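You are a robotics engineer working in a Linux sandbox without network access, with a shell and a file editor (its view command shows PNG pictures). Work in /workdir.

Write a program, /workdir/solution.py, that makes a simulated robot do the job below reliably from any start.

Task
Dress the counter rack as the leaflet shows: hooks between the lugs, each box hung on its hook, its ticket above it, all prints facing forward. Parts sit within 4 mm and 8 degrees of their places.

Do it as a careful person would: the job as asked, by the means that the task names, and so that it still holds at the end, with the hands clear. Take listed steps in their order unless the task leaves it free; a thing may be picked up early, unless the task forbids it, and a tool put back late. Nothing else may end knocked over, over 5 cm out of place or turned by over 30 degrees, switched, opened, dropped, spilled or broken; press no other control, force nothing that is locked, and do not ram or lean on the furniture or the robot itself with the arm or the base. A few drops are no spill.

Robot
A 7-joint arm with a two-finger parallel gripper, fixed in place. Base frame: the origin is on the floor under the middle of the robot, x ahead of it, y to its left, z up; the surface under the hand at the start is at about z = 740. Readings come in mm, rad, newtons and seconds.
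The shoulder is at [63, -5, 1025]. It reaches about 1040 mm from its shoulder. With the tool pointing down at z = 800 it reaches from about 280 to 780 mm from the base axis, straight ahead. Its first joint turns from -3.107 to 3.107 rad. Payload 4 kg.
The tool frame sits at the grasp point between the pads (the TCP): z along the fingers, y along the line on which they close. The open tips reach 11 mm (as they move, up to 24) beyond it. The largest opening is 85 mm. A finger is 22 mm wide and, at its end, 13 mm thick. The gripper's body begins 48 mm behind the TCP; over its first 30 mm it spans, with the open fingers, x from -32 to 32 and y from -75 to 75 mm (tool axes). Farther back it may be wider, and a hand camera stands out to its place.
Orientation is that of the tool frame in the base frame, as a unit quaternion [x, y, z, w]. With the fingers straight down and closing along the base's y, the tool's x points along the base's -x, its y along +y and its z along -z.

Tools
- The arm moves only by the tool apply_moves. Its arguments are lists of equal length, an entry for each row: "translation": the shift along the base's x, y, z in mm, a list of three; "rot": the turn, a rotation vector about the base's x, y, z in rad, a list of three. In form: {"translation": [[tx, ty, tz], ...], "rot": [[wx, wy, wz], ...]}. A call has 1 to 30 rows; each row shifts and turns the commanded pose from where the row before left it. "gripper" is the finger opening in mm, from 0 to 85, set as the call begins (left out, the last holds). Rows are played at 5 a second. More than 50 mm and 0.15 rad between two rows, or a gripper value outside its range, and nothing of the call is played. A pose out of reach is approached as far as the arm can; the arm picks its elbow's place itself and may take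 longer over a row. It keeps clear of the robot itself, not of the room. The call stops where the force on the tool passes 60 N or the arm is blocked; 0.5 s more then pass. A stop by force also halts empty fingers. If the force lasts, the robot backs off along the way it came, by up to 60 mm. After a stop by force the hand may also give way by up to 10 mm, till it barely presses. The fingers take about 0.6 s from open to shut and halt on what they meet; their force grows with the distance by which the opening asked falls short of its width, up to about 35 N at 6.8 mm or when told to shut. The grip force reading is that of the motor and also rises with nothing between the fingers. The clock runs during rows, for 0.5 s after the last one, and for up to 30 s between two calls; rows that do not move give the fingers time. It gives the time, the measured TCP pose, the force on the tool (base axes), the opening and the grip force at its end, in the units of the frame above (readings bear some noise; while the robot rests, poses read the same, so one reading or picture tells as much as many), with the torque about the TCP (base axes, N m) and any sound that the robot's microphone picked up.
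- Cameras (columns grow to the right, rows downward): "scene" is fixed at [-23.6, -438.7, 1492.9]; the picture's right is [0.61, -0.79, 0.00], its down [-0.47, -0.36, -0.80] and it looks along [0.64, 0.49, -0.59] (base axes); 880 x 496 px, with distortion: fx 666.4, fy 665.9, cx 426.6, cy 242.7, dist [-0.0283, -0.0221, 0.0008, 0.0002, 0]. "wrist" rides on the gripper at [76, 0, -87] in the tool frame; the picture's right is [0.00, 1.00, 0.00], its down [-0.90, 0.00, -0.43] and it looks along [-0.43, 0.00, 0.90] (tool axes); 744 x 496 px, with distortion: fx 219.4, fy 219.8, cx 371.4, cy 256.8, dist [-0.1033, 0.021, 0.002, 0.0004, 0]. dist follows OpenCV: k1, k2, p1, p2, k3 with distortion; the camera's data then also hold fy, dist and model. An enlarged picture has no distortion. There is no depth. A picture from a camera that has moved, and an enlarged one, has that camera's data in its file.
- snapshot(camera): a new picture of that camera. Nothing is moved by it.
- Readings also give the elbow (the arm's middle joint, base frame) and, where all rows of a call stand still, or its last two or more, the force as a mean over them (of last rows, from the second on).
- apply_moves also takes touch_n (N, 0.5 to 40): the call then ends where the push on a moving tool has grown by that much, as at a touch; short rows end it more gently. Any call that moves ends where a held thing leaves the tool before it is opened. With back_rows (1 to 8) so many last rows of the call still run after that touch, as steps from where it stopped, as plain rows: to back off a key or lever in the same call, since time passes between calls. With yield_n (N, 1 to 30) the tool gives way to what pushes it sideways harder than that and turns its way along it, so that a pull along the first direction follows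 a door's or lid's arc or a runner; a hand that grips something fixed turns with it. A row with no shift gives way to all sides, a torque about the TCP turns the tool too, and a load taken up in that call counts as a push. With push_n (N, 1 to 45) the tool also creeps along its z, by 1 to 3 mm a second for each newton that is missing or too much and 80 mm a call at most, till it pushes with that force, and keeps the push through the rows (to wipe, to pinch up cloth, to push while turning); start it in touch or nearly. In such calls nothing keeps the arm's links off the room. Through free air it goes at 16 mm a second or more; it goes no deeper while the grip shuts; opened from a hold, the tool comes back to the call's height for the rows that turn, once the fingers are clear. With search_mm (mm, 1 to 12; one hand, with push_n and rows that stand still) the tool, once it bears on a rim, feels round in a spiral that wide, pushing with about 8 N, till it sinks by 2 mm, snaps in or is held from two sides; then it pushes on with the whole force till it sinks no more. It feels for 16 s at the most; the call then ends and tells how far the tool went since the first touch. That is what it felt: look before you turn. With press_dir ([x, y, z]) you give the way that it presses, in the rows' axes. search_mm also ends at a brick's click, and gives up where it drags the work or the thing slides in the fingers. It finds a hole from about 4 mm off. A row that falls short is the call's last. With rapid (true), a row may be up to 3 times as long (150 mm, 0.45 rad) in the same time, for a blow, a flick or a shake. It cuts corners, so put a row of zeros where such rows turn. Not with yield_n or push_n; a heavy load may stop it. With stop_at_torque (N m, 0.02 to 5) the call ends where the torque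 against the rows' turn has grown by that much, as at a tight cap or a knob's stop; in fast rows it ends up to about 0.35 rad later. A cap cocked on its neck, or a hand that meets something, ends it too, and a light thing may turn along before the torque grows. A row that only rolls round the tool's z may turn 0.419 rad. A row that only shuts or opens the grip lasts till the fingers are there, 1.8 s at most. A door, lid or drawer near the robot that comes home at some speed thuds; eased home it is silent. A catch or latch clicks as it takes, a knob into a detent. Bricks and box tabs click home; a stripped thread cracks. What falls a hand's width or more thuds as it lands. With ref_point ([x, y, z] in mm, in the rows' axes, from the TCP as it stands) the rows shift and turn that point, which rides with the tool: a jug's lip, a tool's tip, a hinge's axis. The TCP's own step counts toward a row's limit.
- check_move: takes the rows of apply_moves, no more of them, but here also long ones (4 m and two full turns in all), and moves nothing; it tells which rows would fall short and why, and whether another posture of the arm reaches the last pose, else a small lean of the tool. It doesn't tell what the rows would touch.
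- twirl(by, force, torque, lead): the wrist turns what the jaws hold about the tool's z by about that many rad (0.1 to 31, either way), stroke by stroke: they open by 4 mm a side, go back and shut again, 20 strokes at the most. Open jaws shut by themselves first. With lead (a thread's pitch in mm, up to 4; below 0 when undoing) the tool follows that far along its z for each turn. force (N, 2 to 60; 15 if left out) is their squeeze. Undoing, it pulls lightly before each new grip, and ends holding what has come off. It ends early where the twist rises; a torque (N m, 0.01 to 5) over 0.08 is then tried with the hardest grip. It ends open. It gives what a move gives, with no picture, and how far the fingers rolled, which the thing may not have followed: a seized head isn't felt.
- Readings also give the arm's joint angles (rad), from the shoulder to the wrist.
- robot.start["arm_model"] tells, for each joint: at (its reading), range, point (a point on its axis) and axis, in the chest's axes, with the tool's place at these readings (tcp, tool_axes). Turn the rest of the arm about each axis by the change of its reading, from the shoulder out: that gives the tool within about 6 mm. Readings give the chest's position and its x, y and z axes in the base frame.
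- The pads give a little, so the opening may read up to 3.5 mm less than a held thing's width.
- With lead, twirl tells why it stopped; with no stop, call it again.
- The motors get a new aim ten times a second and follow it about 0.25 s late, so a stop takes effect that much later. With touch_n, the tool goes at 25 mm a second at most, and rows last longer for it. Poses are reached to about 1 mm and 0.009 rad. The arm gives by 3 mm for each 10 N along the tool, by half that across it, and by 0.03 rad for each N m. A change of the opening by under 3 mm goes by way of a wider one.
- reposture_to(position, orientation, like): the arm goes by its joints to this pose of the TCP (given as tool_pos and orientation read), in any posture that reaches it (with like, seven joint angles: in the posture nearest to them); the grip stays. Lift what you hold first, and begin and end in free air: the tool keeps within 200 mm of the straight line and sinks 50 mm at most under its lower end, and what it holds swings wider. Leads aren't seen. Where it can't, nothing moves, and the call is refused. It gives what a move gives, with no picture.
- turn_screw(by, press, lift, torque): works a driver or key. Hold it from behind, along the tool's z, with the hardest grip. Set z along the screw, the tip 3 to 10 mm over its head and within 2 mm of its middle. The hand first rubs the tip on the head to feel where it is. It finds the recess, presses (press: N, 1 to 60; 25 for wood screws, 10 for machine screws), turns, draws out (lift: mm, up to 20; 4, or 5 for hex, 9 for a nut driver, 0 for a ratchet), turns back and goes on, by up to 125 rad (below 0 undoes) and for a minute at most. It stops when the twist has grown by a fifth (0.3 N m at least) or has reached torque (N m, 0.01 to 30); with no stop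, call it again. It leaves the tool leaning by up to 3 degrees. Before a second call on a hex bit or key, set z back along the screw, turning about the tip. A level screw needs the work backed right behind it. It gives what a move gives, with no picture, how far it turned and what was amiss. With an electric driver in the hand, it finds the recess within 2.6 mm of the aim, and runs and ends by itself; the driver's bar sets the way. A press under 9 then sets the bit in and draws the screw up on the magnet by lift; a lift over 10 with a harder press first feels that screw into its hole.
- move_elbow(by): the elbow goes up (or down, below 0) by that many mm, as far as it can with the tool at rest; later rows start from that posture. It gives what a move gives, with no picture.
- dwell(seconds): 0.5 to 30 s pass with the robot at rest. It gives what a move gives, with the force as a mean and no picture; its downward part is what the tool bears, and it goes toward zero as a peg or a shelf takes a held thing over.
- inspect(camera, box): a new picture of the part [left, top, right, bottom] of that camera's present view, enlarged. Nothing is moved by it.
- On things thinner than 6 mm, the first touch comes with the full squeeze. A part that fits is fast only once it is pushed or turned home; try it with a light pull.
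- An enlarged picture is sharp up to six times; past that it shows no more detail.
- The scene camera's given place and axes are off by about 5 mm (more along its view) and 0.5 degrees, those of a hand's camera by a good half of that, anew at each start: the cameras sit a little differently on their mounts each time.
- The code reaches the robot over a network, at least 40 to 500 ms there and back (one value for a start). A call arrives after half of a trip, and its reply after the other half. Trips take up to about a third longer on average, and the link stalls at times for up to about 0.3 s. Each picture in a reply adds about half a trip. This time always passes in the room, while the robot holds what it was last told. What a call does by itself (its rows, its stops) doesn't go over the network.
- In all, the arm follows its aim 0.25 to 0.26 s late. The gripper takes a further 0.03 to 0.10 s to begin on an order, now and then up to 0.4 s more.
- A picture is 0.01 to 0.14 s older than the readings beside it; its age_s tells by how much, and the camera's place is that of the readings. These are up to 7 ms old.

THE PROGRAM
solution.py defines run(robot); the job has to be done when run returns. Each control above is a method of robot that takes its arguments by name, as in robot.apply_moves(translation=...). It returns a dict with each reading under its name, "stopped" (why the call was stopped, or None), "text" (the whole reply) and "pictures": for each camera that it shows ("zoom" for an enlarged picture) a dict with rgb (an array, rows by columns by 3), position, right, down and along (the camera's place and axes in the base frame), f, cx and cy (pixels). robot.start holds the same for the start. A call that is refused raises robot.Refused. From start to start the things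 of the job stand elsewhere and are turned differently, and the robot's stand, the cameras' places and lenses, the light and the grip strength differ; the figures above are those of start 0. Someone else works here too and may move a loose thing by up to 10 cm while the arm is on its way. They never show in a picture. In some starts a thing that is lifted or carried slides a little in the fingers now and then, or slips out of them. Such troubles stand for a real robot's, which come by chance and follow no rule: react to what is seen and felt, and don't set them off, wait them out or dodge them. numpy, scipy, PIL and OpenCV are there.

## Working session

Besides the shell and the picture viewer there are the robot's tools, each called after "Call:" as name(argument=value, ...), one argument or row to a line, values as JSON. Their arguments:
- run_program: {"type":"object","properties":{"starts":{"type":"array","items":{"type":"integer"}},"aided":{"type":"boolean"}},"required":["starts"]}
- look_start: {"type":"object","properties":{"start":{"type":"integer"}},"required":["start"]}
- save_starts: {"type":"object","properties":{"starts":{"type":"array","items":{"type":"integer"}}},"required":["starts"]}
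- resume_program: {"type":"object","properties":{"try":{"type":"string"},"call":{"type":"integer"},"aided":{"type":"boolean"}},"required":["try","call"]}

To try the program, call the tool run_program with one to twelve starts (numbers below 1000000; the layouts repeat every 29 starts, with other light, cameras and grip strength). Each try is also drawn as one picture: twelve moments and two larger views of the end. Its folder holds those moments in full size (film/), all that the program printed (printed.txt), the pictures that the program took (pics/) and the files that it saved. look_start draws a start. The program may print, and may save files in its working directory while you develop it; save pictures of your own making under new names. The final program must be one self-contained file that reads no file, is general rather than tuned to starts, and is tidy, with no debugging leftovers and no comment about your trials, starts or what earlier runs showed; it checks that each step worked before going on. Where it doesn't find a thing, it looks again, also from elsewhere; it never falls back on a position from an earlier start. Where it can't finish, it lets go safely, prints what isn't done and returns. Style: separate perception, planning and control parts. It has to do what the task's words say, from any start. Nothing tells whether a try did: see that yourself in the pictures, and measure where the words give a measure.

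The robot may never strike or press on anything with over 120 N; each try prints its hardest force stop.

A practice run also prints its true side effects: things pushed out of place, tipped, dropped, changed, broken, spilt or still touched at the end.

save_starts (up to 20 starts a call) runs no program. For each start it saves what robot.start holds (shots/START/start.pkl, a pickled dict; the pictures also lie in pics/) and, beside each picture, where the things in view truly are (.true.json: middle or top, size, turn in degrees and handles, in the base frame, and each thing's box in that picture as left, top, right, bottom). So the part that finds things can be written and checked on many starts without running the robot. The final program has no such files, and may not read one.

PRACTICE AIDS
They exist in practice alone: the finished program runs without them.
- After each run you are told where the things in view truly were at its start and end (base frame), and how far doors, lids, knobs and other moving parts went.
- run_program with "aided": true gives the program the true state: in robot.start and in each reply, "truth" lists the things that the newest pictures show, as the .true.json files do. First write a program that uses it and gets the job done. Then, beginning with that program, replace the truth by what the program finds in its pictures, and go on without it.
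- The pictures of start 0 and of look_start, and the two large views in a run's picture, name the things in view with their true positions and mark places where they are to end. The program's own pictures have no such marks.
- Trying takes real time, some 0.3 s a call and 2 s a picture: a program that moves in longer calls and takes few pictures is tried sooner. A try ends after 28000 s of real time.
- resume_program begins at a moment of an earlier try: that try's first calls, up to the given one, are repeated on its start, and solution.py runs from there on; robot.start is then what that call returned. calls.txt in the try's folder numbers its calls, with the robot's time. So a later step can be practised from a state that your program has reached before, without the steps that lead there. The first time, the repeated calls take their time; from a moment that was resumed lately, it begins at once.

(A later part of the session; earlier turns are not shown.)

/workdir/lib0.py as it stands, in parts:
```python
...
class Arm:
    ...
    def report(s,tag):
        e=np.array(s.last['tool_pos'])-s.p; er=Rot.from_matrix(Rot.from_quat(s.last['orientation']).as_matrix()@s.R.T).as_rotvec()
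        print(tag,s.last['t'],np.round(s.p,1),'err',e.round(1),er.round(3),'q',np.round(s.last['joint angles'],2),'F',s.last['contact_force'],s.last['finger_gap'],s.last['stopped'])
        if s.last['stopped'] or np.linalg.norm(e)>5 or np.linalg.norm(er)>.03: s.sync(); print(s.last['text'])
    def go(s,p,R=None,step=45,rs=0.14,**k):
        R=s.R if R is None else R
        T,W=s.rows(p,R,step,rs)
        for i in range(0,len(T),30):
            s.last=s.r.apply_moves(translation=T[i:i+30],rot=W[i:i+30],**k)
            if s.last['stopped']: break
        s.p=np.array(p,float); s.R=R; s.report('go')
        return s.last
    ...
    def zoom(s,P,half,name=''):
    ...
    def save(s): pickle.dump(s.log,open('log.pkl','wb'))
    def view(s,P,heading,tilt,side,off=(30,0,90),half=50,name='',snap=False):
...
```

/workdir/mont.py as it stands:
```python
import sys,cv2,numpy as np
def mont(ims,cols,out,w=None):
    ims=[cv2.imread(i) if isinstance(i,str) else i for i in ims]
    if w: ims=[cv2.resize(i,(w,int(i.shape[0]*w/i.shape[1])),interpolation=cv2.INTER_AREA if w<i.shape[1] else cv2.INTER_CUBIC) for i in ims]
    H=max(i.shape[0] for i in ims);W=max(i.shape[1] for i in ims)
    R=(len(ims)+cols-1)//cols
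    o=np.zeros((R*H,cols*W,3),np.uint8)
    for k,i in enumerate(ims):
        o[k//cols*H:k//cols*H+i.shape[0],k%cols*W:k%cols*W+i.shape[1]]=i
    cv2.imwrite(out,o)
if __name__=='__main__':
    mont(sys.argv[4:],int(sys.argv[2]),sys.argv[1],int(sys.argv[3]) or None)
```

View /workdir/tmp/a.png

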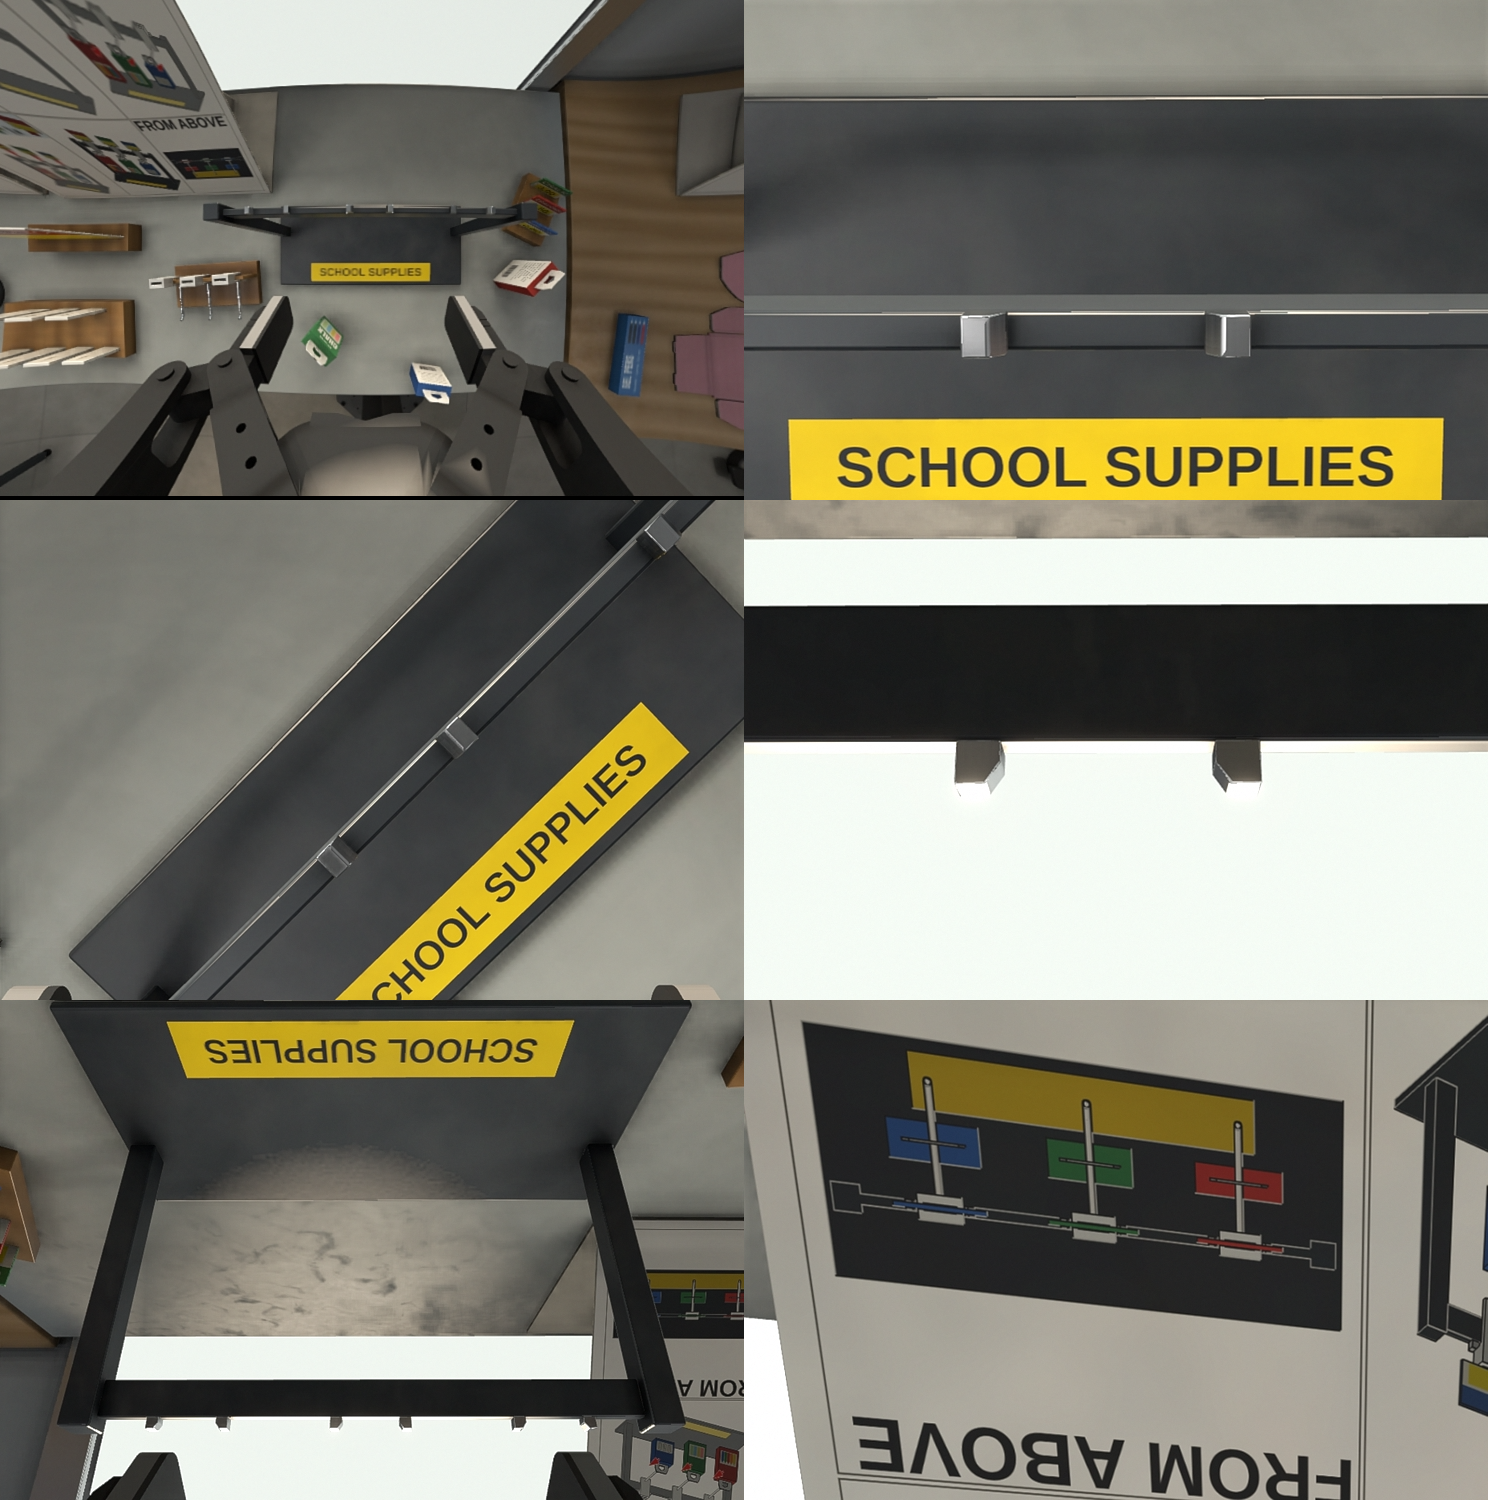

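View /workdir/tmp/b.png

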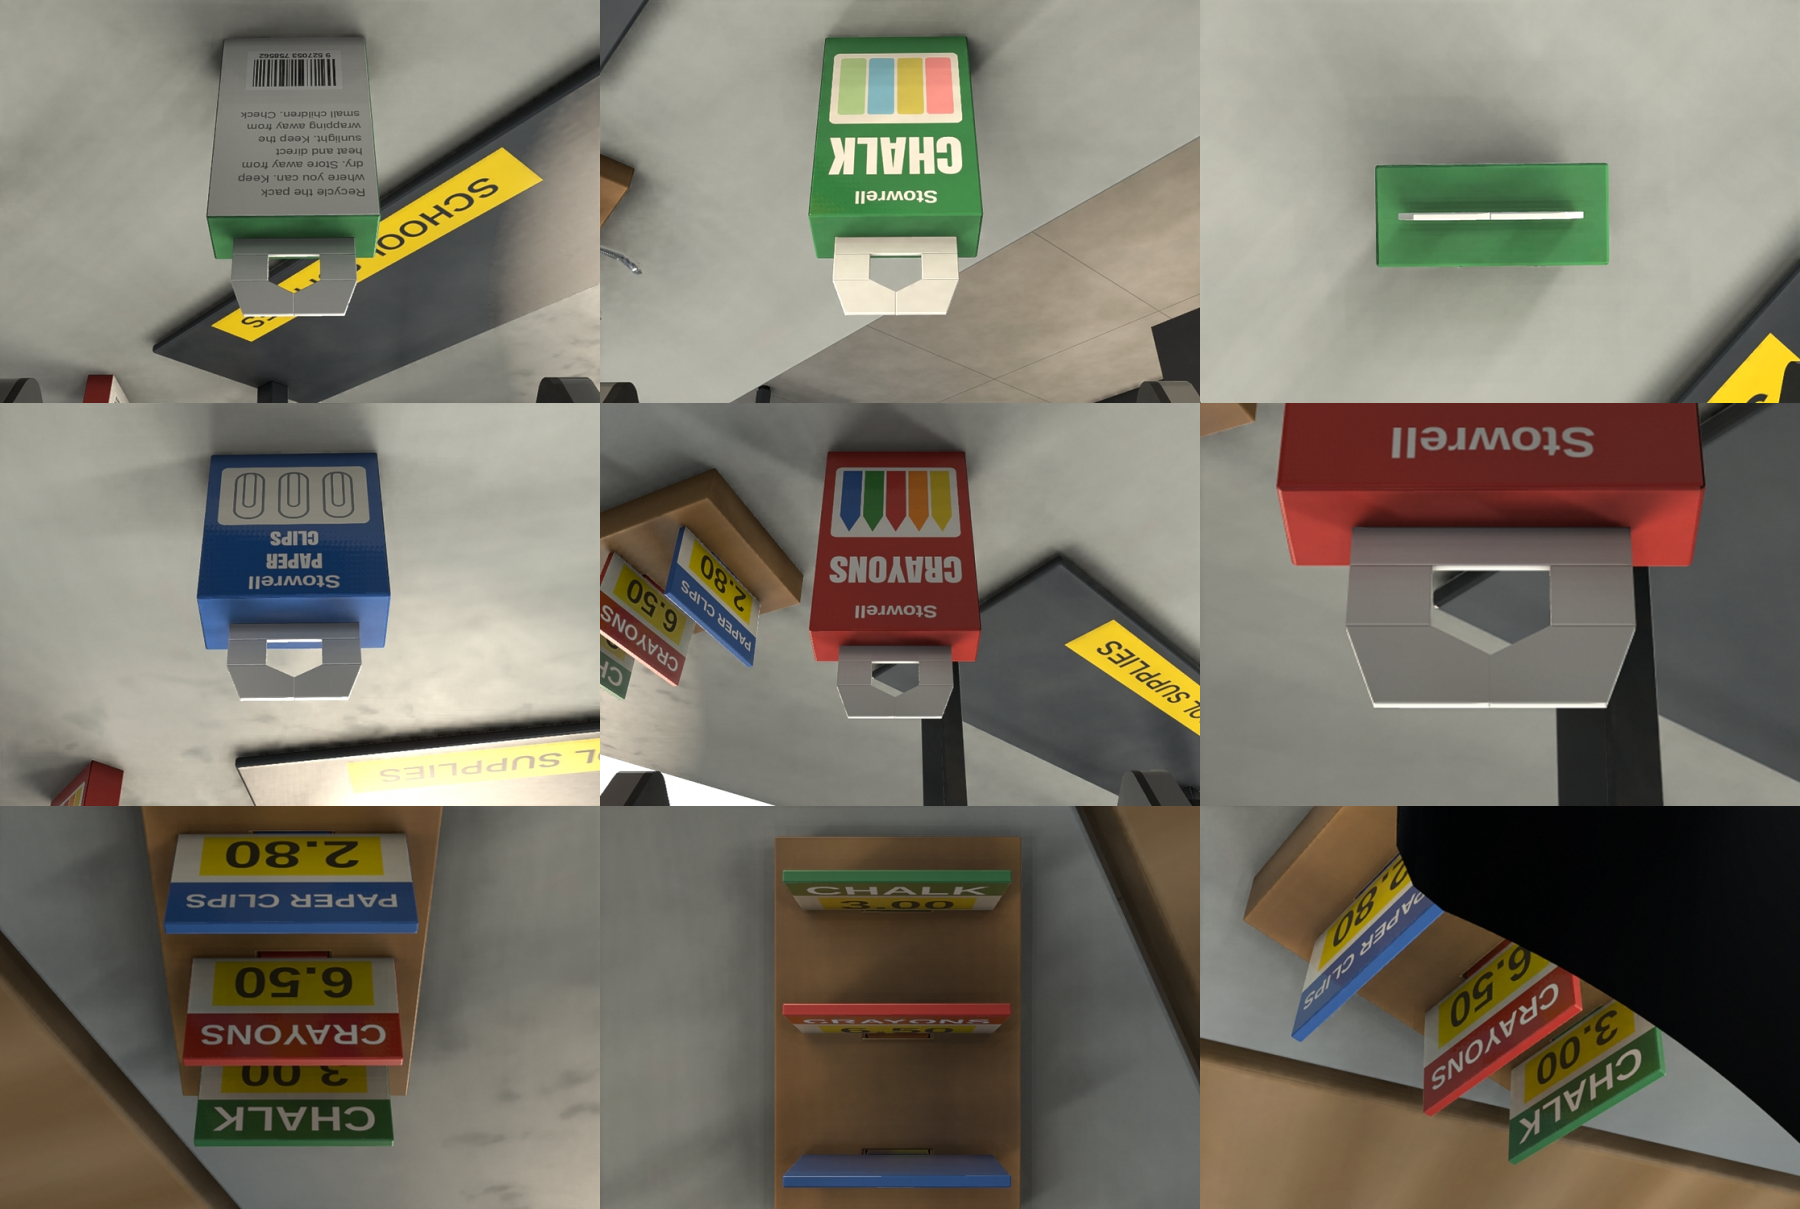

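```bash
cd /workdir; mkdir -p src; cat > src/a_geom.py <<'E'
import itertools

import cv2
import numpy as np
from scipy.spatial.transform import Rotation

# ======================================================================================
# Geometry helpers.  A pose is a 4 x 4 matrix; lengths are in mm, angles in rad.
# ======================================================================================

UP = np.array([0.0, 0.0, 1.0])


def pose(position=(0, 0, 0), turn=(0, 0, 0)):
    """The pose with this position and this rotation (a matrix or a rotation vector)."""
    turn = np.asarray(turn, float)
    out = np.eye(4)
    out[:3, :3] = turn if turn.ndim == 2 else cv2.Rodrigues(turn)[0]
    out[:3, 3] = position
    return out


def nudge(six):
    return pose(six[:3], six[3:6])


def inverse(p):
    return pose(-p[:3, :3].T @ p[:3, 3], p[:3, :3].T)


def apply(p, points):
    return np.asarray(points, float) @ p[:3, :3].T + p[:3, 3]


def turn_between(a, b):
    """The rotation vector, in base axes, that turns pose a into pose b."""
    return Rotation.from_matrix(b[:3, :3] @ a[:3, :3].T).as_rotvec()


def apart(a, b):
    """Distance and angle between two poses."""
    return np.linalg.norm(a[:3, 3] - b[:3, 3]), np.linalg.norm(turn_between(a, b))


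def shifted(p, by):
    return pose(by) @ p


def yaw_of(p):
    return np.arctan2(p[1, 0], p[0, 0])


def wrap(angle):
    return (angle + np.pi) % (2 * np.pi) - np.pi


def unit(v):
    return v / (np.linalg.norm(v, axis=-1, keepdims=True) + 1e-12)


class Block:
    """A cuboid, given by two corners in a frame."""

    def __init__(self, low, high, frame=None):
        low, high = np.minimum(low, high), np.maximum(low, high)
        self.frame = (np.eye(4) if frame is None else frame) @ pose((low + high) / 2)
        self.half = (high - low) / 2

    def moved(self, by):
        return Block(-self.half, self.half, by @ self.frame)

    def corners(self):
        return apply(self.frame, np.array(list(itertools.product((-1, 1), repeat=3))) * self.half)

    def edges(self):
        c = self.corners()
        return [(c[i], c[i | bit]) for i in range(8) for bit in (1, 2, 4) if not i & bit]

    def distance(self, points):
        """Distance of points from the surface, below zero inside."""
        d = np.abs(apply(inverse(self.frame), points)) - self.half
        return np.linalg.norm(np.maximum(d, 0), axis=-1) + np.minimum(d.max(axis=-1), 0)

    def hides(self, eye, points, grow=-0.15):
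        """Which of the points lie behind this block as seen from the eye."""
        back = inverse(self.frame)
        eye = apply(back, eye)
        way = apply(back, points) - eye
        way[np.abs(way) < 1e-9] = 1e-9
        a, b = (-self.half - grow - eye) / way, (self.half + grow - eye) / way
        enter, leave = np.minimum(a, b).max(axis=-1), np.maximum(a, b).min(axis=-1)
        return (enter < leave) & (enter < 1) & (leave > 0)


def outline(points, closed=True):
    points = [np.array(p, float) for p in points]
    return list(zip(points, points[1:] + points[:1] if closed else points[1:]))


def level_rectangle(x0, x1, y0, y1, z):
    return outline([(x0, y0, z), (x1, y0, z), (x1, y1, z), (x0, y1, z)])


def upright_rectangle(x0, x1, y, z0, z1):
    return outline([(x0, y, z0), (x1, y, z0), (x1, y, z1), (x0, y, z1)])
E
cat > src/c_fit.py <<'E'


# ======================================================================================
# Perception: pictures and fitting a shape's edges to them
# ======================================================================================

class View:
    """A picture with its camera.  `given` is the camera's reported pose, `pose` the corrected one."""

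    def __init__(self, picture, correction=None):
        self.rgb = np.ascontiguousarray(picture["rgb"])
        self.given = pose(picture["position"], Rotation.from_matrix(
            np.column_stack([picture["right"], picture["down"], picture["along"]])).as_matrix())
        self.pose = self.given if correction is None else self.given @ correction
        self.focal = np.array([picture["f"], picture.get("fy", picture["f"])], float)
        self.centre = np.array([picture["cx"], picture["cy"]], float) - PIXEL_CENTRE
        self.lens = np.array(picture.get("dist", np.zeros(5)), float)
        self.size = np.array(self.rgb.shape[1::-1])
        self.blockers = []
        self._blurred = {}

    @property
    def eye(self):
        return self.pose[:3, 3]

    def project(self, points, camera=None):
        """Pixels and depths of points."""
        local = apply(inverse(self.pose if camera is None else camera), points)
        depth = local[..., 2]
        x, y = (np.clip(local[..., i] / np.maximum(depth, 1e-3), -2.6, 2.6) for i in (0, 1))
        if self.lens.any():
            k1, k2, p1, p2, k3 = self.lens
            rr = np.minimum(x * x + y * y, 6.0 if k2 > 0 else 1.5)
            gain = 1 + rr * (k1 + rr * (k2 + rr * k3))
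            x, y = (x * gain + 2 * p1 * x * y + p2 * (rr + 2 * x * x),
                    y * gain + p1 * (rr + 2 * y * y) + 2 * p2 * x * y)
        return np.stack([x, y], axis=-1) * self.focal + self.centre, depth

    def rays(self, pixels):
        matrix = np.array([[self.focal[0], 0, self.centre[0]], [0, self.focal[1], self.centre[1]], [0, 0, 1]])
        flat = cv2.undistortPointsIter(np.asarray(pixels, float).reshape(-1, 1, 2), matrix, self.lens, None, None,
                                       (cv2.TERM_CRITERIA_COUNT, 30, 0)).reshape(-1, 2)
        return unit(np.column_stack([flat, np.ones(len(flat))]) @ self.pose[:3, :3].T)

    def on_level(self, pixels, z):
        """Where the rays of these pixels meet the level plane at height z."""
        rays = self.rays(pixels)
        return self.eye + rays * ((z - self.eye[2]) / np.minimum(rays[:, 2], -1e-3))[:, None]

    def sees(self, points, margin=2):
        pixels, depth = self.project(points)
        seen = (depth > 20) & np.all((pixels > margin) & (pixels < self.size - 1 - margin), axis=-1)
        for block in self.blockers:
            seen &= ~block.hides(self.eye, points)
        return seen

    def blurred(self, sigma):
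        sigma = 0.7 * 1.5 ** round(np.log(max(sigma, 0.7) / 0.7) / np.log(1.5))
        if sigma not in self._blurred:
            self._blurred[sigma] = cv2.GaussianBlur(self.rgb.astype(np.float32), (0, 0), sigma)
        return self._blurred[sigma]

    def colours(self, points, sigma=0.7):
        return sample(self.blurred(sigma), self.project(points)[0])


def sample(image, pixels):
    """Bilinear look-up of an image at an array of pixels."""
    flat = pixels.reshape(-1, 2).astype(np.float32)
    grid = np.zeros((-(-len(flat) // 1024) * 1024, 2), np.float32)
    grid[:len(flat)] = flat
    out = cv2.remap(image, grid.reshape(-1, 1024, 2), None, cv2.INTER_LINEAR, borderMode=cv2.BORDER_REPLICATE)
    return out.reshape(len(grid), -1)[:len(flat)].reshape(pixels.shape[:-1] + image.shape[2:])


class Shape:
    """What a thing looks like (edges, as points with directions) and what it fills (blocks)."""

    def __init__(self, edges, blocks, spacing=1.5):
        points, ways = [], []
        for a, b in edges:
            length = np.linalg.norm(b - a)
            count = int(np.clip(length / spacing, 2, 24))
            margin = min(1.0 / length, 0.25)
            points.append(a + np.linspace(margin, 1 - margin, count)[:, None] * (b - a))
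            ways.append(np.tile((b - a) / length, (count, 1)))
        self.points, self.ways, self.blocks = np.vstack(points), np.vstack(ways), blocks

    def visible(self, view, place):
        """Indices of the edge points that this view shows with the thing at this place."""
        eye = apply(inverse(place), view.eye)
        seen = view.sees(apply(place, self.points), margin=4)
        for block in self.blocks:
            seen &= ~block.hides(eye, self.points)
        return np.flatnonzero(seen)


class EdgeProfiles:
    """The picture's contrast across each visible edge point, and how the unknowns move the points."""

    STEPS = 24

    def __init__(self, view, shape, model, x, sigma, reach):
        place, camera = model(x, view)
        index = shape.visible(view, place)
        points = shape.points[index]
        pixels, depth = view.project(apply(place, points), camera)
        along = view.project(apply(place, points + 0.5 * shape.ways[index]), camera)[0] - pixels
        scale = view.focal[0] / depth
        keep = np.linalg.norm(along, axis=1) > 0.06 * scale
        self.index, points, pixels, along = index[keep], points[keep], pixels[keep], unit(along[keep])
        self.count = len(points)
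        if not self.count:
            return
        self.scale = np.median(scale[keep])
        self.step = max(0.5, reach * self.scale / self.STEPS)
        self.pixels, self.normal = pixels, along[:, ::-1] * (1, -1)
        self.slope = np.empty((self.count, len(x)))
        for i, probe in enumerate(np.diag(sigma * 0.01)):
            place, camera = model(x + probe, view)
            moved = view.project(apply(place, points), camera)[0] - pixels
            self.slope[:, i] = (moved * self.normal).sum(axis=1) * 100 / self.step
        offsets = np.arange(-self.STEPS - 1, self.STEPS + 2) * self.step
        line = pixels[:, None] + offsets[None, :, None] * self.normal[:, None]
        image = view.blurred(0.8 * self.step)
        side = along[:, None] * max(1.5, self.step)
        colour = sum(sample(image, line + k * side) for k in (-1, 0, 1)) / 3
        change = np.linalg.norm(colour[:, 2:] - colour[:, :-2], axis=2)
        self.contrast = change / np.sqrt(colour[:, 1:-1].mean(axis=2) / 100 + 0.25) / min(1.0, self.step)

    def scores(self, trials):
        strength = self.contrast / (self.contrast + 25)
        at = np.clip(np.rint(trials @ self.slope.T).astype(int) + self.STEPS, 0, 2 * self.STEPS)
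        return strength[np.arange(self.count), at].sum(axis=1)

    def peaks(self, expected, width):
        """For each point the offset, in steps, of the contrast peak that suits best, and its worth."""
        c = self.contrast
        middle, left, right = c[:, 1:-1], c[:, :-2], c[:, 2:]
        offsets = np.arange(1 - self.STEPS, self.STEPS) + 0.5 * (right - left) / np.maximum(
            2 * middle - left - right, 1e-6)
        worth = np.where((middle >= left) & (middle > right), middle / (middle + 25), 0)
        worth = worth * np.exp(-0.5 * np.minimum(((offsets - expected[:, None]) / width) ** 2, 60))
        best = worth.argmax(axis=1)
        rows = np.arange(self.count)
        return np.clip(offsets[rows, best], -self.STEPS, self.STEPS), worth[rows, best]


class Fit:
    """The outcome of an edge fit: the unknowns, and the share of edge points found in the pictures."""

    def __init__(self, x, support, count):
        self.x, self.support, self.count = x, support, count
        self.place = None


def fit_edges(views, shape, model, sigma, reaches, search=True):
    """Find the unknowns x, each expected within its sigma of 0, that lay the shape's edges on those in
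    the views.  model(x, view) gives the shape's pose and the camera's; reaches are the half widths, in
    mm, of the strips searched beside the edges, from coarse to fine."""
    sigma = np.asarray(sigma, float)
    x = np.zeros(len(sigma))
    dice = np.random.default_rng(1)
    support = count = 0
    for stage, reach in enumerate(reaches):
        strips = [s for s in (EdgeProfiles(v, shape, model, x, sigma, reach) for v in views) if s.count]
        count = sum(s.count for s in strips)
        if count < 12:
            return Fit(x, 0.0, count)
        slope = np.vstack([s.slope for s in strips])
        step = np.zeros(len(x))
        if search and stage < 2:
            spread = np.linalg.cholesky(np.linalg.inv(np.eye(len(x)) + slope.T @ slope / count / 14 ** 2))
            for shrink in (1.0, 0.5, 0.25, 0.12):
                trials = step + np.vstack([np.zeros(len(x)), dice.normal(size=(700, len(x))) @ spread.T * shrink])
                score = sum(s.scores(trials) for s in strips) / count
                step = trials[np.argmax(score - 0.004 * ((x / sigma + trials) ** 2).sum(axis=1))]
        for width in (4, 3, 2.5, 2, 2, 2):
            offset, worth = map(np.concatenate, zip(*(s.peaks(s.slope @ step, width) for s in strips)))
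            weight = worth * min(1.0, 60 / count) / width
            step = np.linalg.solve(slope.T @ (slope * weight[:, None]) + np.eye(len(x)),
                                   slope.T @ (weight * offset) - x / sigma)
        x = x + step * sigma
        support = np.mean(worth > 0.17)
    return Fit(x, support, count)


def fit_place(views, shape, guess, sigma, reaches, pivot=(0, 0, 0), search=True):
    """The pose of a shape near a guess; sigma gives the doubt along and about the shape's own axes."""
    there, back = guess @ pose(pivot), pose(-np.array(pivot, float))
    fit = fit_edges(views, shape, lambda x, view: (there @ nudge(x) @ back, view.pose), sigma, reaches, search)
    fit.place = there @ nudge(fit.x) @ back
    return fit
E
cat > dev.py <<'E'
import glob,pickle,json,os,sys
import numpy as np, cv2
from mont import mont
np.set_printoptions(suppress=True,precision=3,linewidth=160)
def load(g,upto='z'):
    for f in sorted(glob.glob('/workdir/src/[a-y]_*.py')):
        if os.path.basename(f)[0]<=upto: exec(compile(open(f).read(),f,'exec'),g)
def draw(view,shape,place,img=None,col=(255,0,255),k=1):
    if img is None:
        img=view.rgb[:,:,::-1].copy()
        if k!=1: img=cv2.resize(img,None,fx=k,fy=k,interpolation=cv2.INTER_CUBIC)
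    idx=shape.visible(view,place)
    P=shape.points[idx]@place[:3,:3].T+place[:3,3]
    for u in view.project(P)[0]:
        cv2.circle(img,(int(((u[0]+.5)*k-.5)*16),int(((u[1]+.5)*k-.5)*16)),20,col,-1,cv2.LINE_AA,4)
    return img
E
cat > meas1.py <<'E'
from dev import *
PIXEL_CENTRE=0
load(globals())
L=pickle.load(open('runs/007_start0/log.pkl','rb'))
M=[]
for l in L:
    s=l['state']; T=pose(s['tool_pos'],Rotation.from_quat(s['orientation']).as_matrix()); m=inverse(T)@View(l['pic']).given
    M.append(np.r_[m[:3,3],m[:3,2],m[:3,0]])
print(np.mean(M,0),np.std(M,0))
for i in (1,2,8,9): print(L[i].get('box'),{k:v for k,v in L[i]['pic'].items() if k in('f','cx','cy')})
v=View(L[16]['pic'])
print('label',v.on_level([(167,22),(574,21),(556,77),(187,78)],746))
print('base',v.on_level([(51,7),(690,5),(165,199)],746))
print('post foot',v.on_level([(132,147),(162,146),(582,145),(612,145)],746))
print('post top',v.on_level([(58,425),(93,425),(101,434),(649,424),(686,425),(638,433)],931))
v=View(L[8]['pic'])
print('lugs',v.on_level([(218,315),(246,357),(479,315),(507,357)],931))
print('bar',v.on_level([(360,314),(360,349)],925))
v=View(L[16]['pic']); print(v.on_level([(152,428),(224,428),(336,428),(405,428),(519,428),(590,428)],931))
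# leaflet top view
H=cv2.getPerspectiveTransform(np.float32([(59,22),(599,102),(597,331),(91,275)]),np.float32([(155,-67.5),(-155,-67.5),(-155,67.5),(155,67.5)]))
P=np.float32([(190,141),(346,162),(495,183),(197,208),(350,227),(497,245),(183,81),(342,103),(494,125),(164,51),(511,102),(510,154),(102,198),(579,255)])
print(cv2.perspectiveTransform(P[None],H)[0].round(1).tolist())
E
python3 meas1.py
```

```text
[ 76.334  -0.261 -86.463  -0.43    0.      0.903   0.      1.     -0.   ] [0.295 0.347 0.231 0.001 0.001 0.    0.001 0.    0.001]
None {'f': 219.4, 'cx': 371.4, 'cy': 256.8}
[np.float64(300.7751718940593), np.float64(177.30305814671595), np.float64(444.47980311429683), np.float64(273.10614562687437)] {'f': 1111.6, 'cx': 366.0, 'cy': 416.3}
[np.float64(299.3566416206725), np.float64(203.44004919674396), np.float64(442.62473900402193), np.float64(298.95211411897685)] {'f': 1112.4, 'cx': 374.3, 'cy': 280.9}
[np.float64(271.62404532183984), np.float64(166.21999982746604), np.float64(471.1524468850703), np.float64(299.23893420295303)] {'f': 786.8, 'cx': 371.7, 'cy': 342.7}
label [[610.434 -58.351 746.   ]
 [609.513 145.347 746.   ]
 [639.988 146.438 746.   ]
 [641.028 -58.404 746.   ]]
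base [[ 603.35  -112.344  746.   ]
 [ 601.763  198.984  746.   ]
 [ 737.131 -106.018  746.   ]]
post foot [[ 689.461 -109.637  746.   ]
 [ 688.612  -90.068  746.   ]
 [ 687.23   178.723  746.   ]
 [ 687.189  197.898  746.   ]]
post top [[ 690.231 -110.406  931.   ]
 [ 690.189  -93.132  931.   ]
 [ 706.065  -96.851  931.   ]
 [ 687.859  180.315  931.   ]
 [ 689.469  199.382  931.   ]
 [ 703.518  182.408  931.   ]]
lugs [[692.767  66.021 931.   ]
 [686.842  62.184 931.   ]
 [692.767  29.626 931.   ]
 [686.843  25.654 931.   ]]
bar [[692.136  46.301 925.   ]
 [687.01   46.308 925.   ]]
[[695.215 -66.011 931.   ]
 [695.126 -29.826 931.   ]
 [694.987  26.453 931.   ]
 [694.901  61.119 931.   ]
 [694.76  118.384 931.   ]
 [694.672 154.043 931.   ]]
[[89.9000015258789, -14.5], [-0.0, -14.300000190734863], [-90.0999984741211, -13.600000381469727], [89.5999984741211, 22.200000762939453], [-0.20000000298023224, 22.299999237060547], [-90.5999984741211, 22.299999237060547], [90.5, -46.20000076293945], [0.4000000059604645, -46.5], [-90.0999984741211, -46.29999923706055], [99.5, -60.5], [-100.69999694824219, -60.400001525878906], [-99.5999984741211, -31.299999237060547], [143.3000030517578, 23.100000381469727], [-142.89999389648438, 22.299999237060547]]
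```

```bash
cd /workdir; cat > geo.py <<'E'
from dev import *
PIXEL_CENTRE=0
load(globals())
from scipy.optimize import least_squares
def joint(items,P,free,reaches,verbose=True):
    """items: list of (view, fn(P)->(edges,blocks), fnpose(P)); P dict; cam correction c0..c5"""
    P=dict(P)
    cam=lambda P,v: v.given@nudge([P['c%d'%i] for i in range(6)])
    for reach in reaches:
        obs=[]
        for v,fs,fp in items:
            v.pose=cam(P,v); e,b=fs(P); sh=Shape(e,b,1.0); pl=fp(P)
            st=EdgeProfiles(v,sh,lambda x,view:(pl,view.pose),np.zeros(1),np.ones(1),reach)
            if not st.count: continue
            off,w=st.peaks(np.zeros(st.count),10)
            eid=np.concatenate([[k]*int(np.clip(np.linalg.norm(b_-a_)/1.0,2,24)) for k,(a_,b_) in enumerate(e)])[st.index]
            A=np.array([a for a,_ in e])[eid]; B=np.array([a for _,a in e])[eid]
            t=((sh.points[st.index]-A)*(B-A)).sum(1)/((B-A)**2).sum(1)
            k=w>0.15
            obs.append((v,fs,fp,eid[k],t[k],(st.pixels+st.normal*(off*st.step)[:,None])[k],st.normal[k],w[k],st.scale))
        names=list(free)
        def res(x,split=False):
            Q=dict(P); Q.update({n:P[n]+d*free[n] for n,d in zip(names,x)}); out=[]; cache={}
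            for v,fs,fp,eid,t,px,n,w,sc in obs:
                if fs not in cache: cache[fs]=np.array(fs(Q)[0])
                e=cache[fs][eid]; p=e[:,0]+t[:,None]*(e[:,1]-e[:,0])
                out.append(((v.project(apply(fp(Q),p),cam(Q,v))[0]-px)*n).sum(1)/max(.7,reach*sc/10)*np.sqrt(w))
            return out if split else np.concatenate(out+[x*.5])
        r=least_squares(res,np.zeros(len(names)),loss='cauchy',diff_step=None,max_nfev=12)
        rr=res(r.x,True)
        P.update({n:P[n]+d*free[n] for n,d in zip(names,r.x)})
    if verbose:
        print('med res',[round(float(np.median(np.abs(a))),2) for a in rr])
        print({n:round(float(P[n]),4 if free[n]<.1 else 2) for n in names})
    for v,_,_ in items: v.pose=cam(P,v)
    return P
def place(pre): return lambda P: pose([P[pre+'x'],P[pre+'y'],P[pre+'z']],[0,0,P[pre+'a']])@pose((0,0,0),[P.get(pre+'t',0),0,0])
def rack(P):
    e=level_rectangle(-P['lw'],P['lw'],P['l0'],P['l1'],P['bt'])
    base=Block((-155,P['b0'],0),(155,P['b0']+135,P['bt']))
    bar=Block((-135,-P['th'],P['z0']),(135,P['th'],P['z1']))
    posts=[Block((s*P['px']-P['pw'],-P['pw'],P['bt']),(s*P['px']+P['pw'],P['pw'],P['pz'])) for s in(-1,1)]
    e+=level_rectangle(-155,155,P['b0'],P['b0']+135,P['bt'])+bar.edges()+posts[0].edges()+posts[1].edges()
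    for c in(-P['pitch'],0,P['pitch']):
        for s in(-1,1):
            e+=level_rectangle(c+s*P['gt'],c+s*P['go'],-P['th'],P['th'],P['gz'])
            e+=[(np.array([c+s*P['gb'],-P['th'],P['z1']]),np.array([c+s*P['gb'],P['th'],P['z1']]))]
    return e,[base,bar]+posts
def hook(P):
    w,d=P['hw'],P['hd']
    head=Block((-w,-d,0),(w,d,P['hh'])); fr=Block((-w,-d,-P['fl']),(w,-P['gap'],0)); bk=Block((-w,P['gap'],-P['bl']),(w,d,0))
    e=head.edges()+fr.edges()+bk.edges()+level_rectangle(-P['sw'],P['sw'],P['sy']-P['sd'],P['sy']+P['sd'],P['hh'])
    return e,[head,fr,bk]
E
cat > meas2.py <<'E'
from geo import *
L=pickle.load(open('runs/007_start0/log.pkl','rb')); V=[View(l['pic']) for l in L]
P=dict(c0=0,c1=0,c2=0,c3=0,c4=0,c5=0,rx=691.5,ry=45,rz=740,ra=-np.pi/2,lw=100,l0=-83,l1=-53,bt=6,b0=-90,th=3,z0=165,z1=185,px=143,pw=8,pz=191,pitch=90,gt=16.5,go=21,gb=14,gz=191)
cf={'c0':3,'c1':3,'c2':3,'c3':.006,'c4':.006,'c5':.006}
lab=lambda P:(level_rectangle(-P['lw'],P['lw'],P['l0'],P['l1'],P['bt']),[])
ids=[6,7,9,10,11,12,13,14,16]
P=joint([(V[i],lab,place('r')) for i in ids],P,{**cf,'rx':3,'ry':3,'ra':.02},[12,8,4,2])
ids=[6,7,8,9,10,11,12,13,14,15,16]
fr={**cf,'rx':3,'ry':3,'ra':.02,**{k:1 for k in 'lw l0 l1 bt b0 th z0 z1 px pw pz pitch gt go gb gz'.split()}}
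P=joint([(V[i],rack,place('r')) for i in ids],P,fr,[3,3,2,2,1.5,1])
pickle.dump(P,open('tmp/P.pkl','wb'))
mont([draw(V[i],Shape(*rack(P)),place('r')(P)) for i in (8,10,15,16)],2,'tmp/a.png')
E
time python3 meas2.py
```

```text
med res [0.48, 0.62, 0.39, 2.07, 0.14, 2.75, 0.28, 0.29, 1.21]
{'c0': 2.84, 'c1': -4.01, 'c2': 5.72, 'c3': -0.0043, 'c4': -0.0068, 'c5': 0.0057, 'rx': 692.74, 'ry': 45.18, 'ra': -1.5735}
med res [0.41, 0.52, 1.16, 0.43, 0.82, 0.54, 1.17, 0.45, 0.47, 0.97, 1.11]
{'c0': 2.65, 'c1': -1.53, 'c2': 1.63, 'c3': -0.0018, 'c4': -0.0051, 'c5': 0.0032, 'rx': 691.18, 'ry': 44.86, 'ra': -1.5718, 'lw': 100.69, 'l0': -83.31, 'l1': -52.92, 'bt': 7.59, 'b0': -89.99, 'th': 2.94, 'z0': 165.99, 'z1': 185.62, 'px': 143.65, 'pw': 7.63, 'pz': 190.68, 'pitch': 90.56, 'gt': 15.97, 'go': 20.04, 'gb': 14.1, 'gz': 191.14}
real	0m9.985s
user	0m14.963s
sys	0m0.882s
```

View /workdir/tmp/a.png

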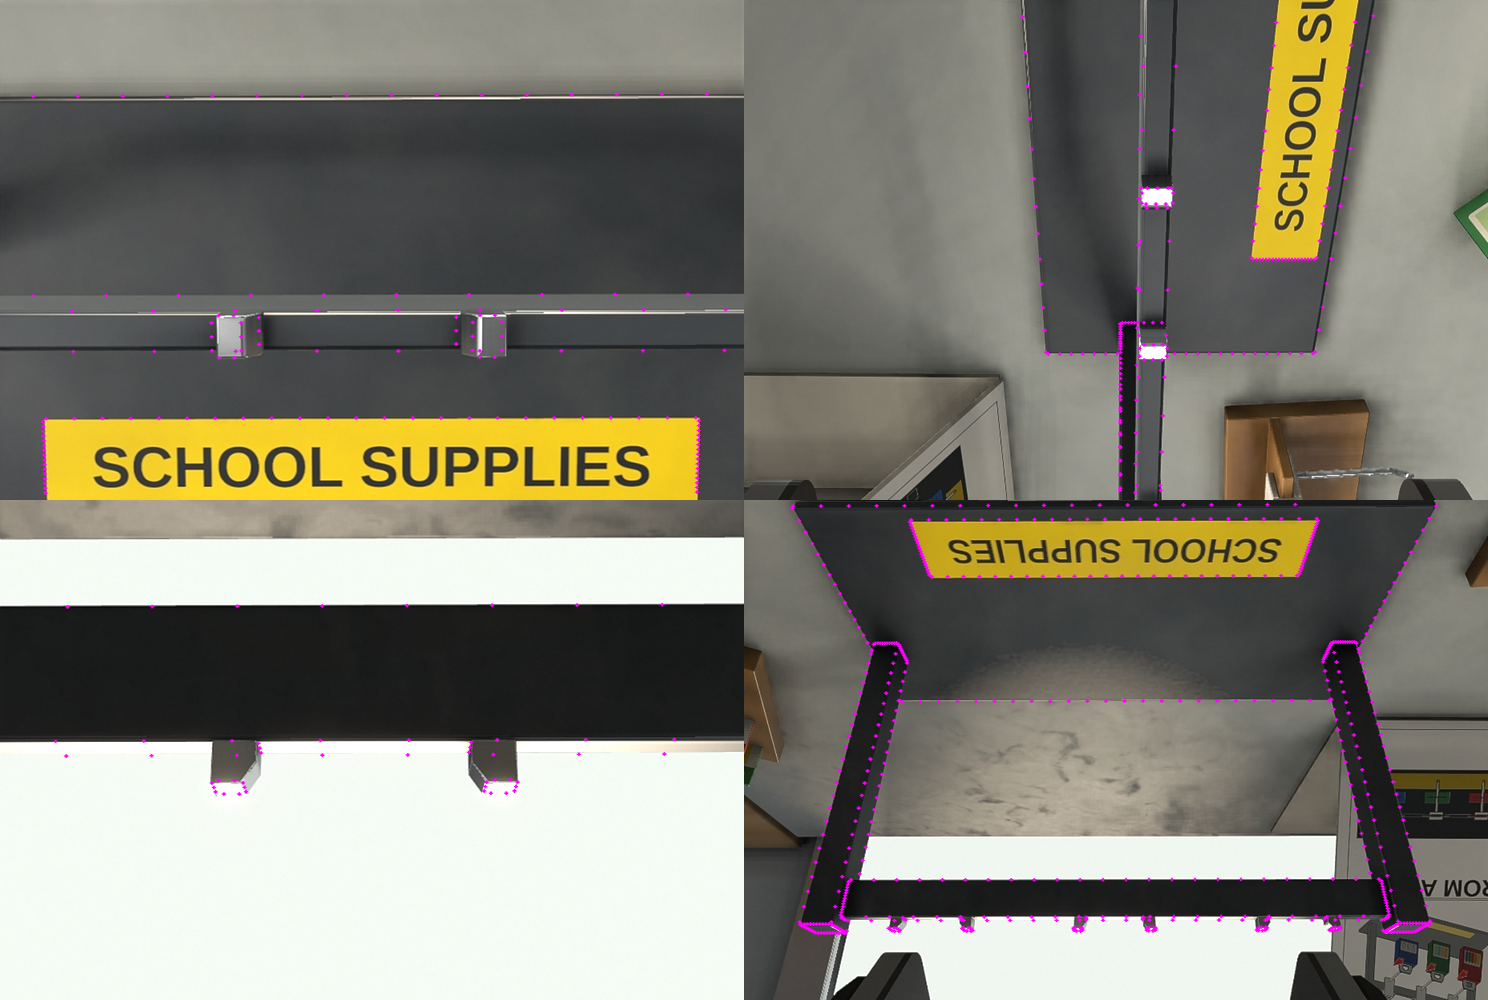

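```bash
cd /workdir; cat > meas3.py <<'E'
from geo import *
L=pickle.load(open('runs/007_start0/log.pkl','rb')); V=[View(l['pic']) for l in L]
P=pickle.load(open('tmp/P.pkl','rb'))
cf={'c0':3,'c1':3,'c2':3,'c3':.006,'c4':.006,'c5':.006}
ids=[6,7,8,9,10,11,12,13,14,15,16]
# per-view shifts of the rack, shared shape
def plv(i): return lambda P: pose([P[f'v{i}{k}'] for k in range(3)])@pose([691,45,900])@pose((0,0,0),[P[f'v{i}{k}'] for k in range(3,6)])@pose([-691,-45,-900])@place('r')(P)
grp={6:6,7:6,8:8,9:9,10:10,11:10,12:12,13:13,14:13,15:15,16:16}
fr={**cf,'rx':3,'ry':3,'ra':.02,**{k:1 for k in 'lw l0 l1 bt b0 th z0 z1 px pw pz pitch gt go gb gz'.split()}}
for g in set(grp.values()):
    for k in range(6): P[f'v{g}{k}']=0; fr[f'v{g}{k}']=.4 if k<3 else .001
P=joint([(V[i],rack,plv(grp[i])) for i in ids],P,fr,[2,1.5,1,1],verbose=False)
for g in sorted(set(grp.values())): print(g,np.array([P[f'v{g}{k}']*(1 if k<3 else 1000) for k in range(6)]).round(2),L[g]['state']['joint angles'])
print({k:round(float(v),4 if k[0]=='c' else 2) for k,v in P.items() if k[0]!='v'})
for i in ids:
    s=L[i]['state']; T=pose(s['tool_pos'],Rotation.from_quat(s['orientation']).as_matrix()); m=inverse(T)@V[i].given
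    print(i,m[:3,3],L[i]['pic']['age_s'],L[i]['pic']['position'])
E
time python3 meas3.py
```

```text
6 [-0.02  0.19 -0.04  0.75 -1.36 -0.27] [0.08, 0.347, -0.033, 1.658, 0.093, 0.7, -0.164]
8 [-0.02 -0.31 -0.49  0.32  1.68  0.38] [0.086, 0.538, 0.0, 1.417, 0.038, 0.843, -0.106]
9 [ 0.07 -0.12 -0.17  0.76  0.92 -0.85] [0.272, 0.642, 0.003, 1.208, 0.326, 1.131, -1.166]
10 [ 0.38 -0.13  0.18 -0.79  0.43 -0.99] [-0.005, 0.885, -0.009, 0.651, -0.164, 1.604, -1.578]
12 [ 0.07  0.31  0.42 -0.36  0.54  0.44] [-0.044, 0.653, 0.037, 1.143, -0.316, 1.129, -2.182]
13 [-0.48 -0.13  0.   -0.35 -0.14  0.56] [-0.154, 0.801, -0.613, 0.855, 0.503, 1.332, 2.838]
15 [-0.7  -0.12 -0.03  0.07 50.61  0.03] [0.106, 0.37, -0.014, 1.986, 1.525, 0.087, 1.536]
16 [ 0.6   0.35 -0.04 -0.42 -2.56  0.6 ] [0.047, 0.183, -0.11, 2.135, 0.726, 0.173, 2.32]
{'c0': 2.2002, 'c1': -1.569, 'c2': 1.2599, 'c3': -0.0016, 'c4': -0.0034, 'c5': 0.0016, 'rx': 691.21, 'ry': 44.71, 'rz': 740.0, 'ra': -1.57, 'lw': 100.95, 'l0': -83.51, 'l1': -52.95, 'bt': 7.23, 'b0': -90.04, 'th': 2.95, 'z0': 165.89, 'z1': 185.36, 'px': 143.94, 'pw': 7.58, 'pz': 190.65, 'pitch': 90.7, 'gt': 16.02, 'go': 20.12, 'gb': 14.23, 'gz': 190.91}
6 [ 76.254   0.113 -86.542] 0.044 [ 649.5   45.2 1118.4]
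7 [ 76.254   0.113 -86.542] 0.014 [ 649.5   45.2 1118.4]
8 [ 76.47    0.6   -86.291] 0.03 [ 712.7   44.1 1084.9]
9 [ 76.793  -0.007 -86.149] 0.035 [ 699.2   45.  1090.4]
10 [ 76.679  -0.613 -86.529] 0.032 [ 700.3  -37.8 1069.5]
11 [ 76.679  -0.613 -86.529] 0.013 [ 700.3  -37.8 1069.5]
12 [ 76.341  -0.539 -86.48 ] 0.04 [ 624.9  -30.4 1052.7]
13 [ 76.221  -0.448 -86.58 ] 0.035 [ 638.5   44.5 1091.6]
14 [ 76.221  -0.448 -86.58 ] 0.039 [ 638.5   44.5 1091.6]
15 [ 76.202  -0.9   -86.164] 0.017 [534.9  43.9 982.7]
16 [ 76.255  -0.297 -86.26 ] 0.031 [ 447.9   44.1 1005.3]
real	0m17.101s
user	0m19.923s
sys	0m0.848s
```

```bash
cd /workdir; cat lib0.py > solution.py; cat >> solution.py <<'E'
def run(robot):
    a=Arm(robot)
    rng=np.random.default_rng(0)
    H=[609,316,813]
    a.view(H,4,25,1,(10,0,40),25,'h')
    for k in range(3):
        a.last=robot.dwell(seconds=1); a.report('rest'); a.zoom(H,25,'h')
    p0=a.p.copy()
    for k in range(14):
        a.go(p0+rng.uniform(-1,1,3)*(4 if k<7 else 1))
        a.last=robot.dwell(seconds=0.5); a.report('rest'); a.zoom(H,25,'h')
    a.save()
E
sed -i 's/^def joint(items,P,free,reaches,verbose=True):/def setf(v,P):\n    if not hasattr(v,"f0"): v.f0=v.focal.copy()\n    v.focal=v.f0*(1+P.get("cf",0))\ndef joint(items,P,free,reaches,verbose=True):/; s/    cam=lambda P,v: v.given@nudge(\[P\[.c%d.%i\] for i in range(6)\])/    cam=lambda P,v: (setf(v,P),v.given@nudge([P["c%d"%i] for i in range(6)]))[1]/' geo.py
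cat > meas4.py <<'E'
from geo import *
L=pickle.load(open('runs/007_start0/log.pkl','rb'))
cf={'c0':3,'c1':3,'c2':3,'c3':.006,'c4':.006,'c5':.006}
ids=[6,7,8,9,10,11,12,13,14,15,16]
MOUNT=pose([76.3,0,-86.5],np.array([[0,1,0],[-np.cos(.4451),0,-np.sin(.4451)],[-np.sin(.4451),0,np.cos(.4451)]]).T)
for src in ('cam','tool','mix'):
  for fs in (1e-6,.01):
    V=[View(l['pic']) for l in L]
    for v,l in zip(V,L):
        s=l['state']; T=pose(s['tool_pos'],Rotation.from_quat(s['orientation']).as_matrix())
        if src=='tool': v.given=T@MOUNT
        if src=='mix': v.given[:3,3]=T[:3,3]+v.given[:3,:3]@MOUNT[:3,:3].T@MOUNT[:3,3]
    P=pickle.load(open('tmp/P.pkl','rb')); P['cf']=0
    fr={**cf,'cf':fs,'rx':3,'ry':3,'ra':.02,**{k:1 for k in 'lw l0 l1 bt b0 th z0 z1 px pw pz pitch gt go gb gz'.split()}}
    print(src,fs); P=joint([(V[i],rack,place('r')) for i in ids],P,fr,[2,1.5,1,1])
E
time python3 meas4.py
```

```text
cam 1e-06
med res [0.4, 0.51, 1.18, 0.42, 0.79, 0.54, 1.16, 0.44, 0.47, 0.92, 1.12]
{'c0': 2.62, 'c1': -1.53, 'c2': 1.64, 'c3': -0.0018, 'c4': -0.005, 'c5': 0.0032, 'cf': -0.0, 'rx': 691.18, 'ry': 44.86, 'ra': -1.5718, 'lw': 100.69, 'l0': -83.31, 'l1': -52.92, 'bt': 7.58, 'b0': -89.99, 'th': 2.93, 'z0': 165.99, 'z1': 185.61, 'px': 143.64, 'pw': 7.63, 'pz': 190.68, 'pitch': 90.53, 'gt': 15.98, 'go': 20.05, 'gb': 14.08, 'gz': 191.16}
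cam 0.01
med res [0.42, 0.52, 1.07, 0.42, 0.89, 0.54, 1.13, 0.5, 0.52, 0.84, 1.09]
{'c0': 2.62, 'c1': -1.6, 'c2': 2.34, 'c3': -0.0021, 'c4': -0.0051, 'c5': 0.0034, 'cf': -0.0032, 'rx': 691.21, 'ry': 44.86, 'ra': -1.5718, 'lw': 100.65, 'l0': -83.35, 'l1': -52.98, 'bt': 7.79, 'b0': -89.97, 'th': 2.92, 'z0': 165.97, 'z1': 185.59, 'px': 143.69, 'pw': 7.62, 'pz': 190.56, 'pitch': 90.39, 'gt': 15.97, 'go': 20.02, 'gb': 14.01, 'gz': 191.21}
tool 1e-06
med res [0.41, 0.52, 0.86, 0.39, 0.58, 0.5, 0.83, 0.6, 0.53, 1.06, 0.99]
{'c0': 2.11, 'c1': -1.52, 'c2': 1.7, 'c3': -0.001, 'c4': -0.0037, 'c5': 0.0037, 'cf': -0.0, 'rx': 690.89, 'ry': 45.12, 'ra': -1.5722, 'lw': 100.85, 'l0': -83.64, 'l1': -53.17, 'bt': 7.34, 'b0': -90.31, 'th': 2.91, 'z0': 166.14, 'z1': 185.59, 'px': 143.64, 'pw': 7.62, 'pz': 190.56, 'pitch': 90.36, 'gt': 15.91, 'go': 20.02, 'gb': 14.12, 'gz': 191.21}
tool 0.01
med res [0.42, 0.52, 0.9, 0.36, 0.59, 0.48, 0.83, 0.6, 0.54, 1.07, 1.12]
{'c0': 2.12, 'c1': -1.57, 'c2': 2.16, 'c3': -0.0011, 'c4': -0.0038, 'c5': 0.0038, 'cf': -0.0019, 'rx': 690.91, 'ry': 45.12, 'ra': -1.5722, 'lw': 100.86, 'l0': -83.67, 'l1': -53.2, 'bt': 7.37, 'b0': -90.32, 'th': 2.91, 'z0': 166.13, 'z1': 185.56, 'px': 143.68, 'pw': 7.62, 'pz': 190.41, 'pitch': 90.27, 'gt': 15.89, 'go': 20.0, 'gb': 14.11, 'gz': 191.19}
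mix 1e-06
med res [0.4, 0.49, 0.51, 0.54, 0.86, 0.53, 0.87, 0.52, 0.51, 1.04, 1.02]
{'c0': 2.14, 'c1': -1.45, 'c2': 1.27, 'c3': -0.0016, 'c4': -0.0039, 'c5': 0.0035, 'cf': -0.0, 'rx': 690.85, 'ry': 45.18, 'ra': -1.5718, 'lw': 100.68, 'l0': -83.38, 'l1': -53.02, 'bt': 7.96, 'b0': -89.97, 'th': 2.9, 'z0': 166.41, 'z1': 185.84, 'px': 143.62, 'pw': 7.6, 'pz': 191.01, 'pitch': 90.48, 'gt': 15.95, 'go': 20.05, 'gb': 14.13, 'gz': 191.44}
mix 0.01
med res [0.4, 0.5, 0.51, 0.56, 0.82, 0.53, 0.83, 0.52, 0.53, 1.04, 1.0]
{'c0': 2.13, 'c1': -1.49, 'c2': 1.65, 'c3': -0.0018, 'c4': -0.0038, 'c5': 0.0034, 'cf': -0.0016, 'rx': 690.87, 'ry': 45.18, 'ra': -1.5715, 'lw': 100.7, 'l0': -83.4, 'l1': -53.05, 'bt': 7.99, 'b0': -89.98, 'th': 2.9, 'z0': 166.39, 'z1': 185.81, 'px': 143.64, 'pw': 7.6, 'pz': 190.93, 'pitch': 90.41, 'gt': 15.93, 'go': 20.04, 'gb': 14.12, 'gz': 191.42}
real	0m25.285s
user	0m41.719s
sys	0m0.663s
```

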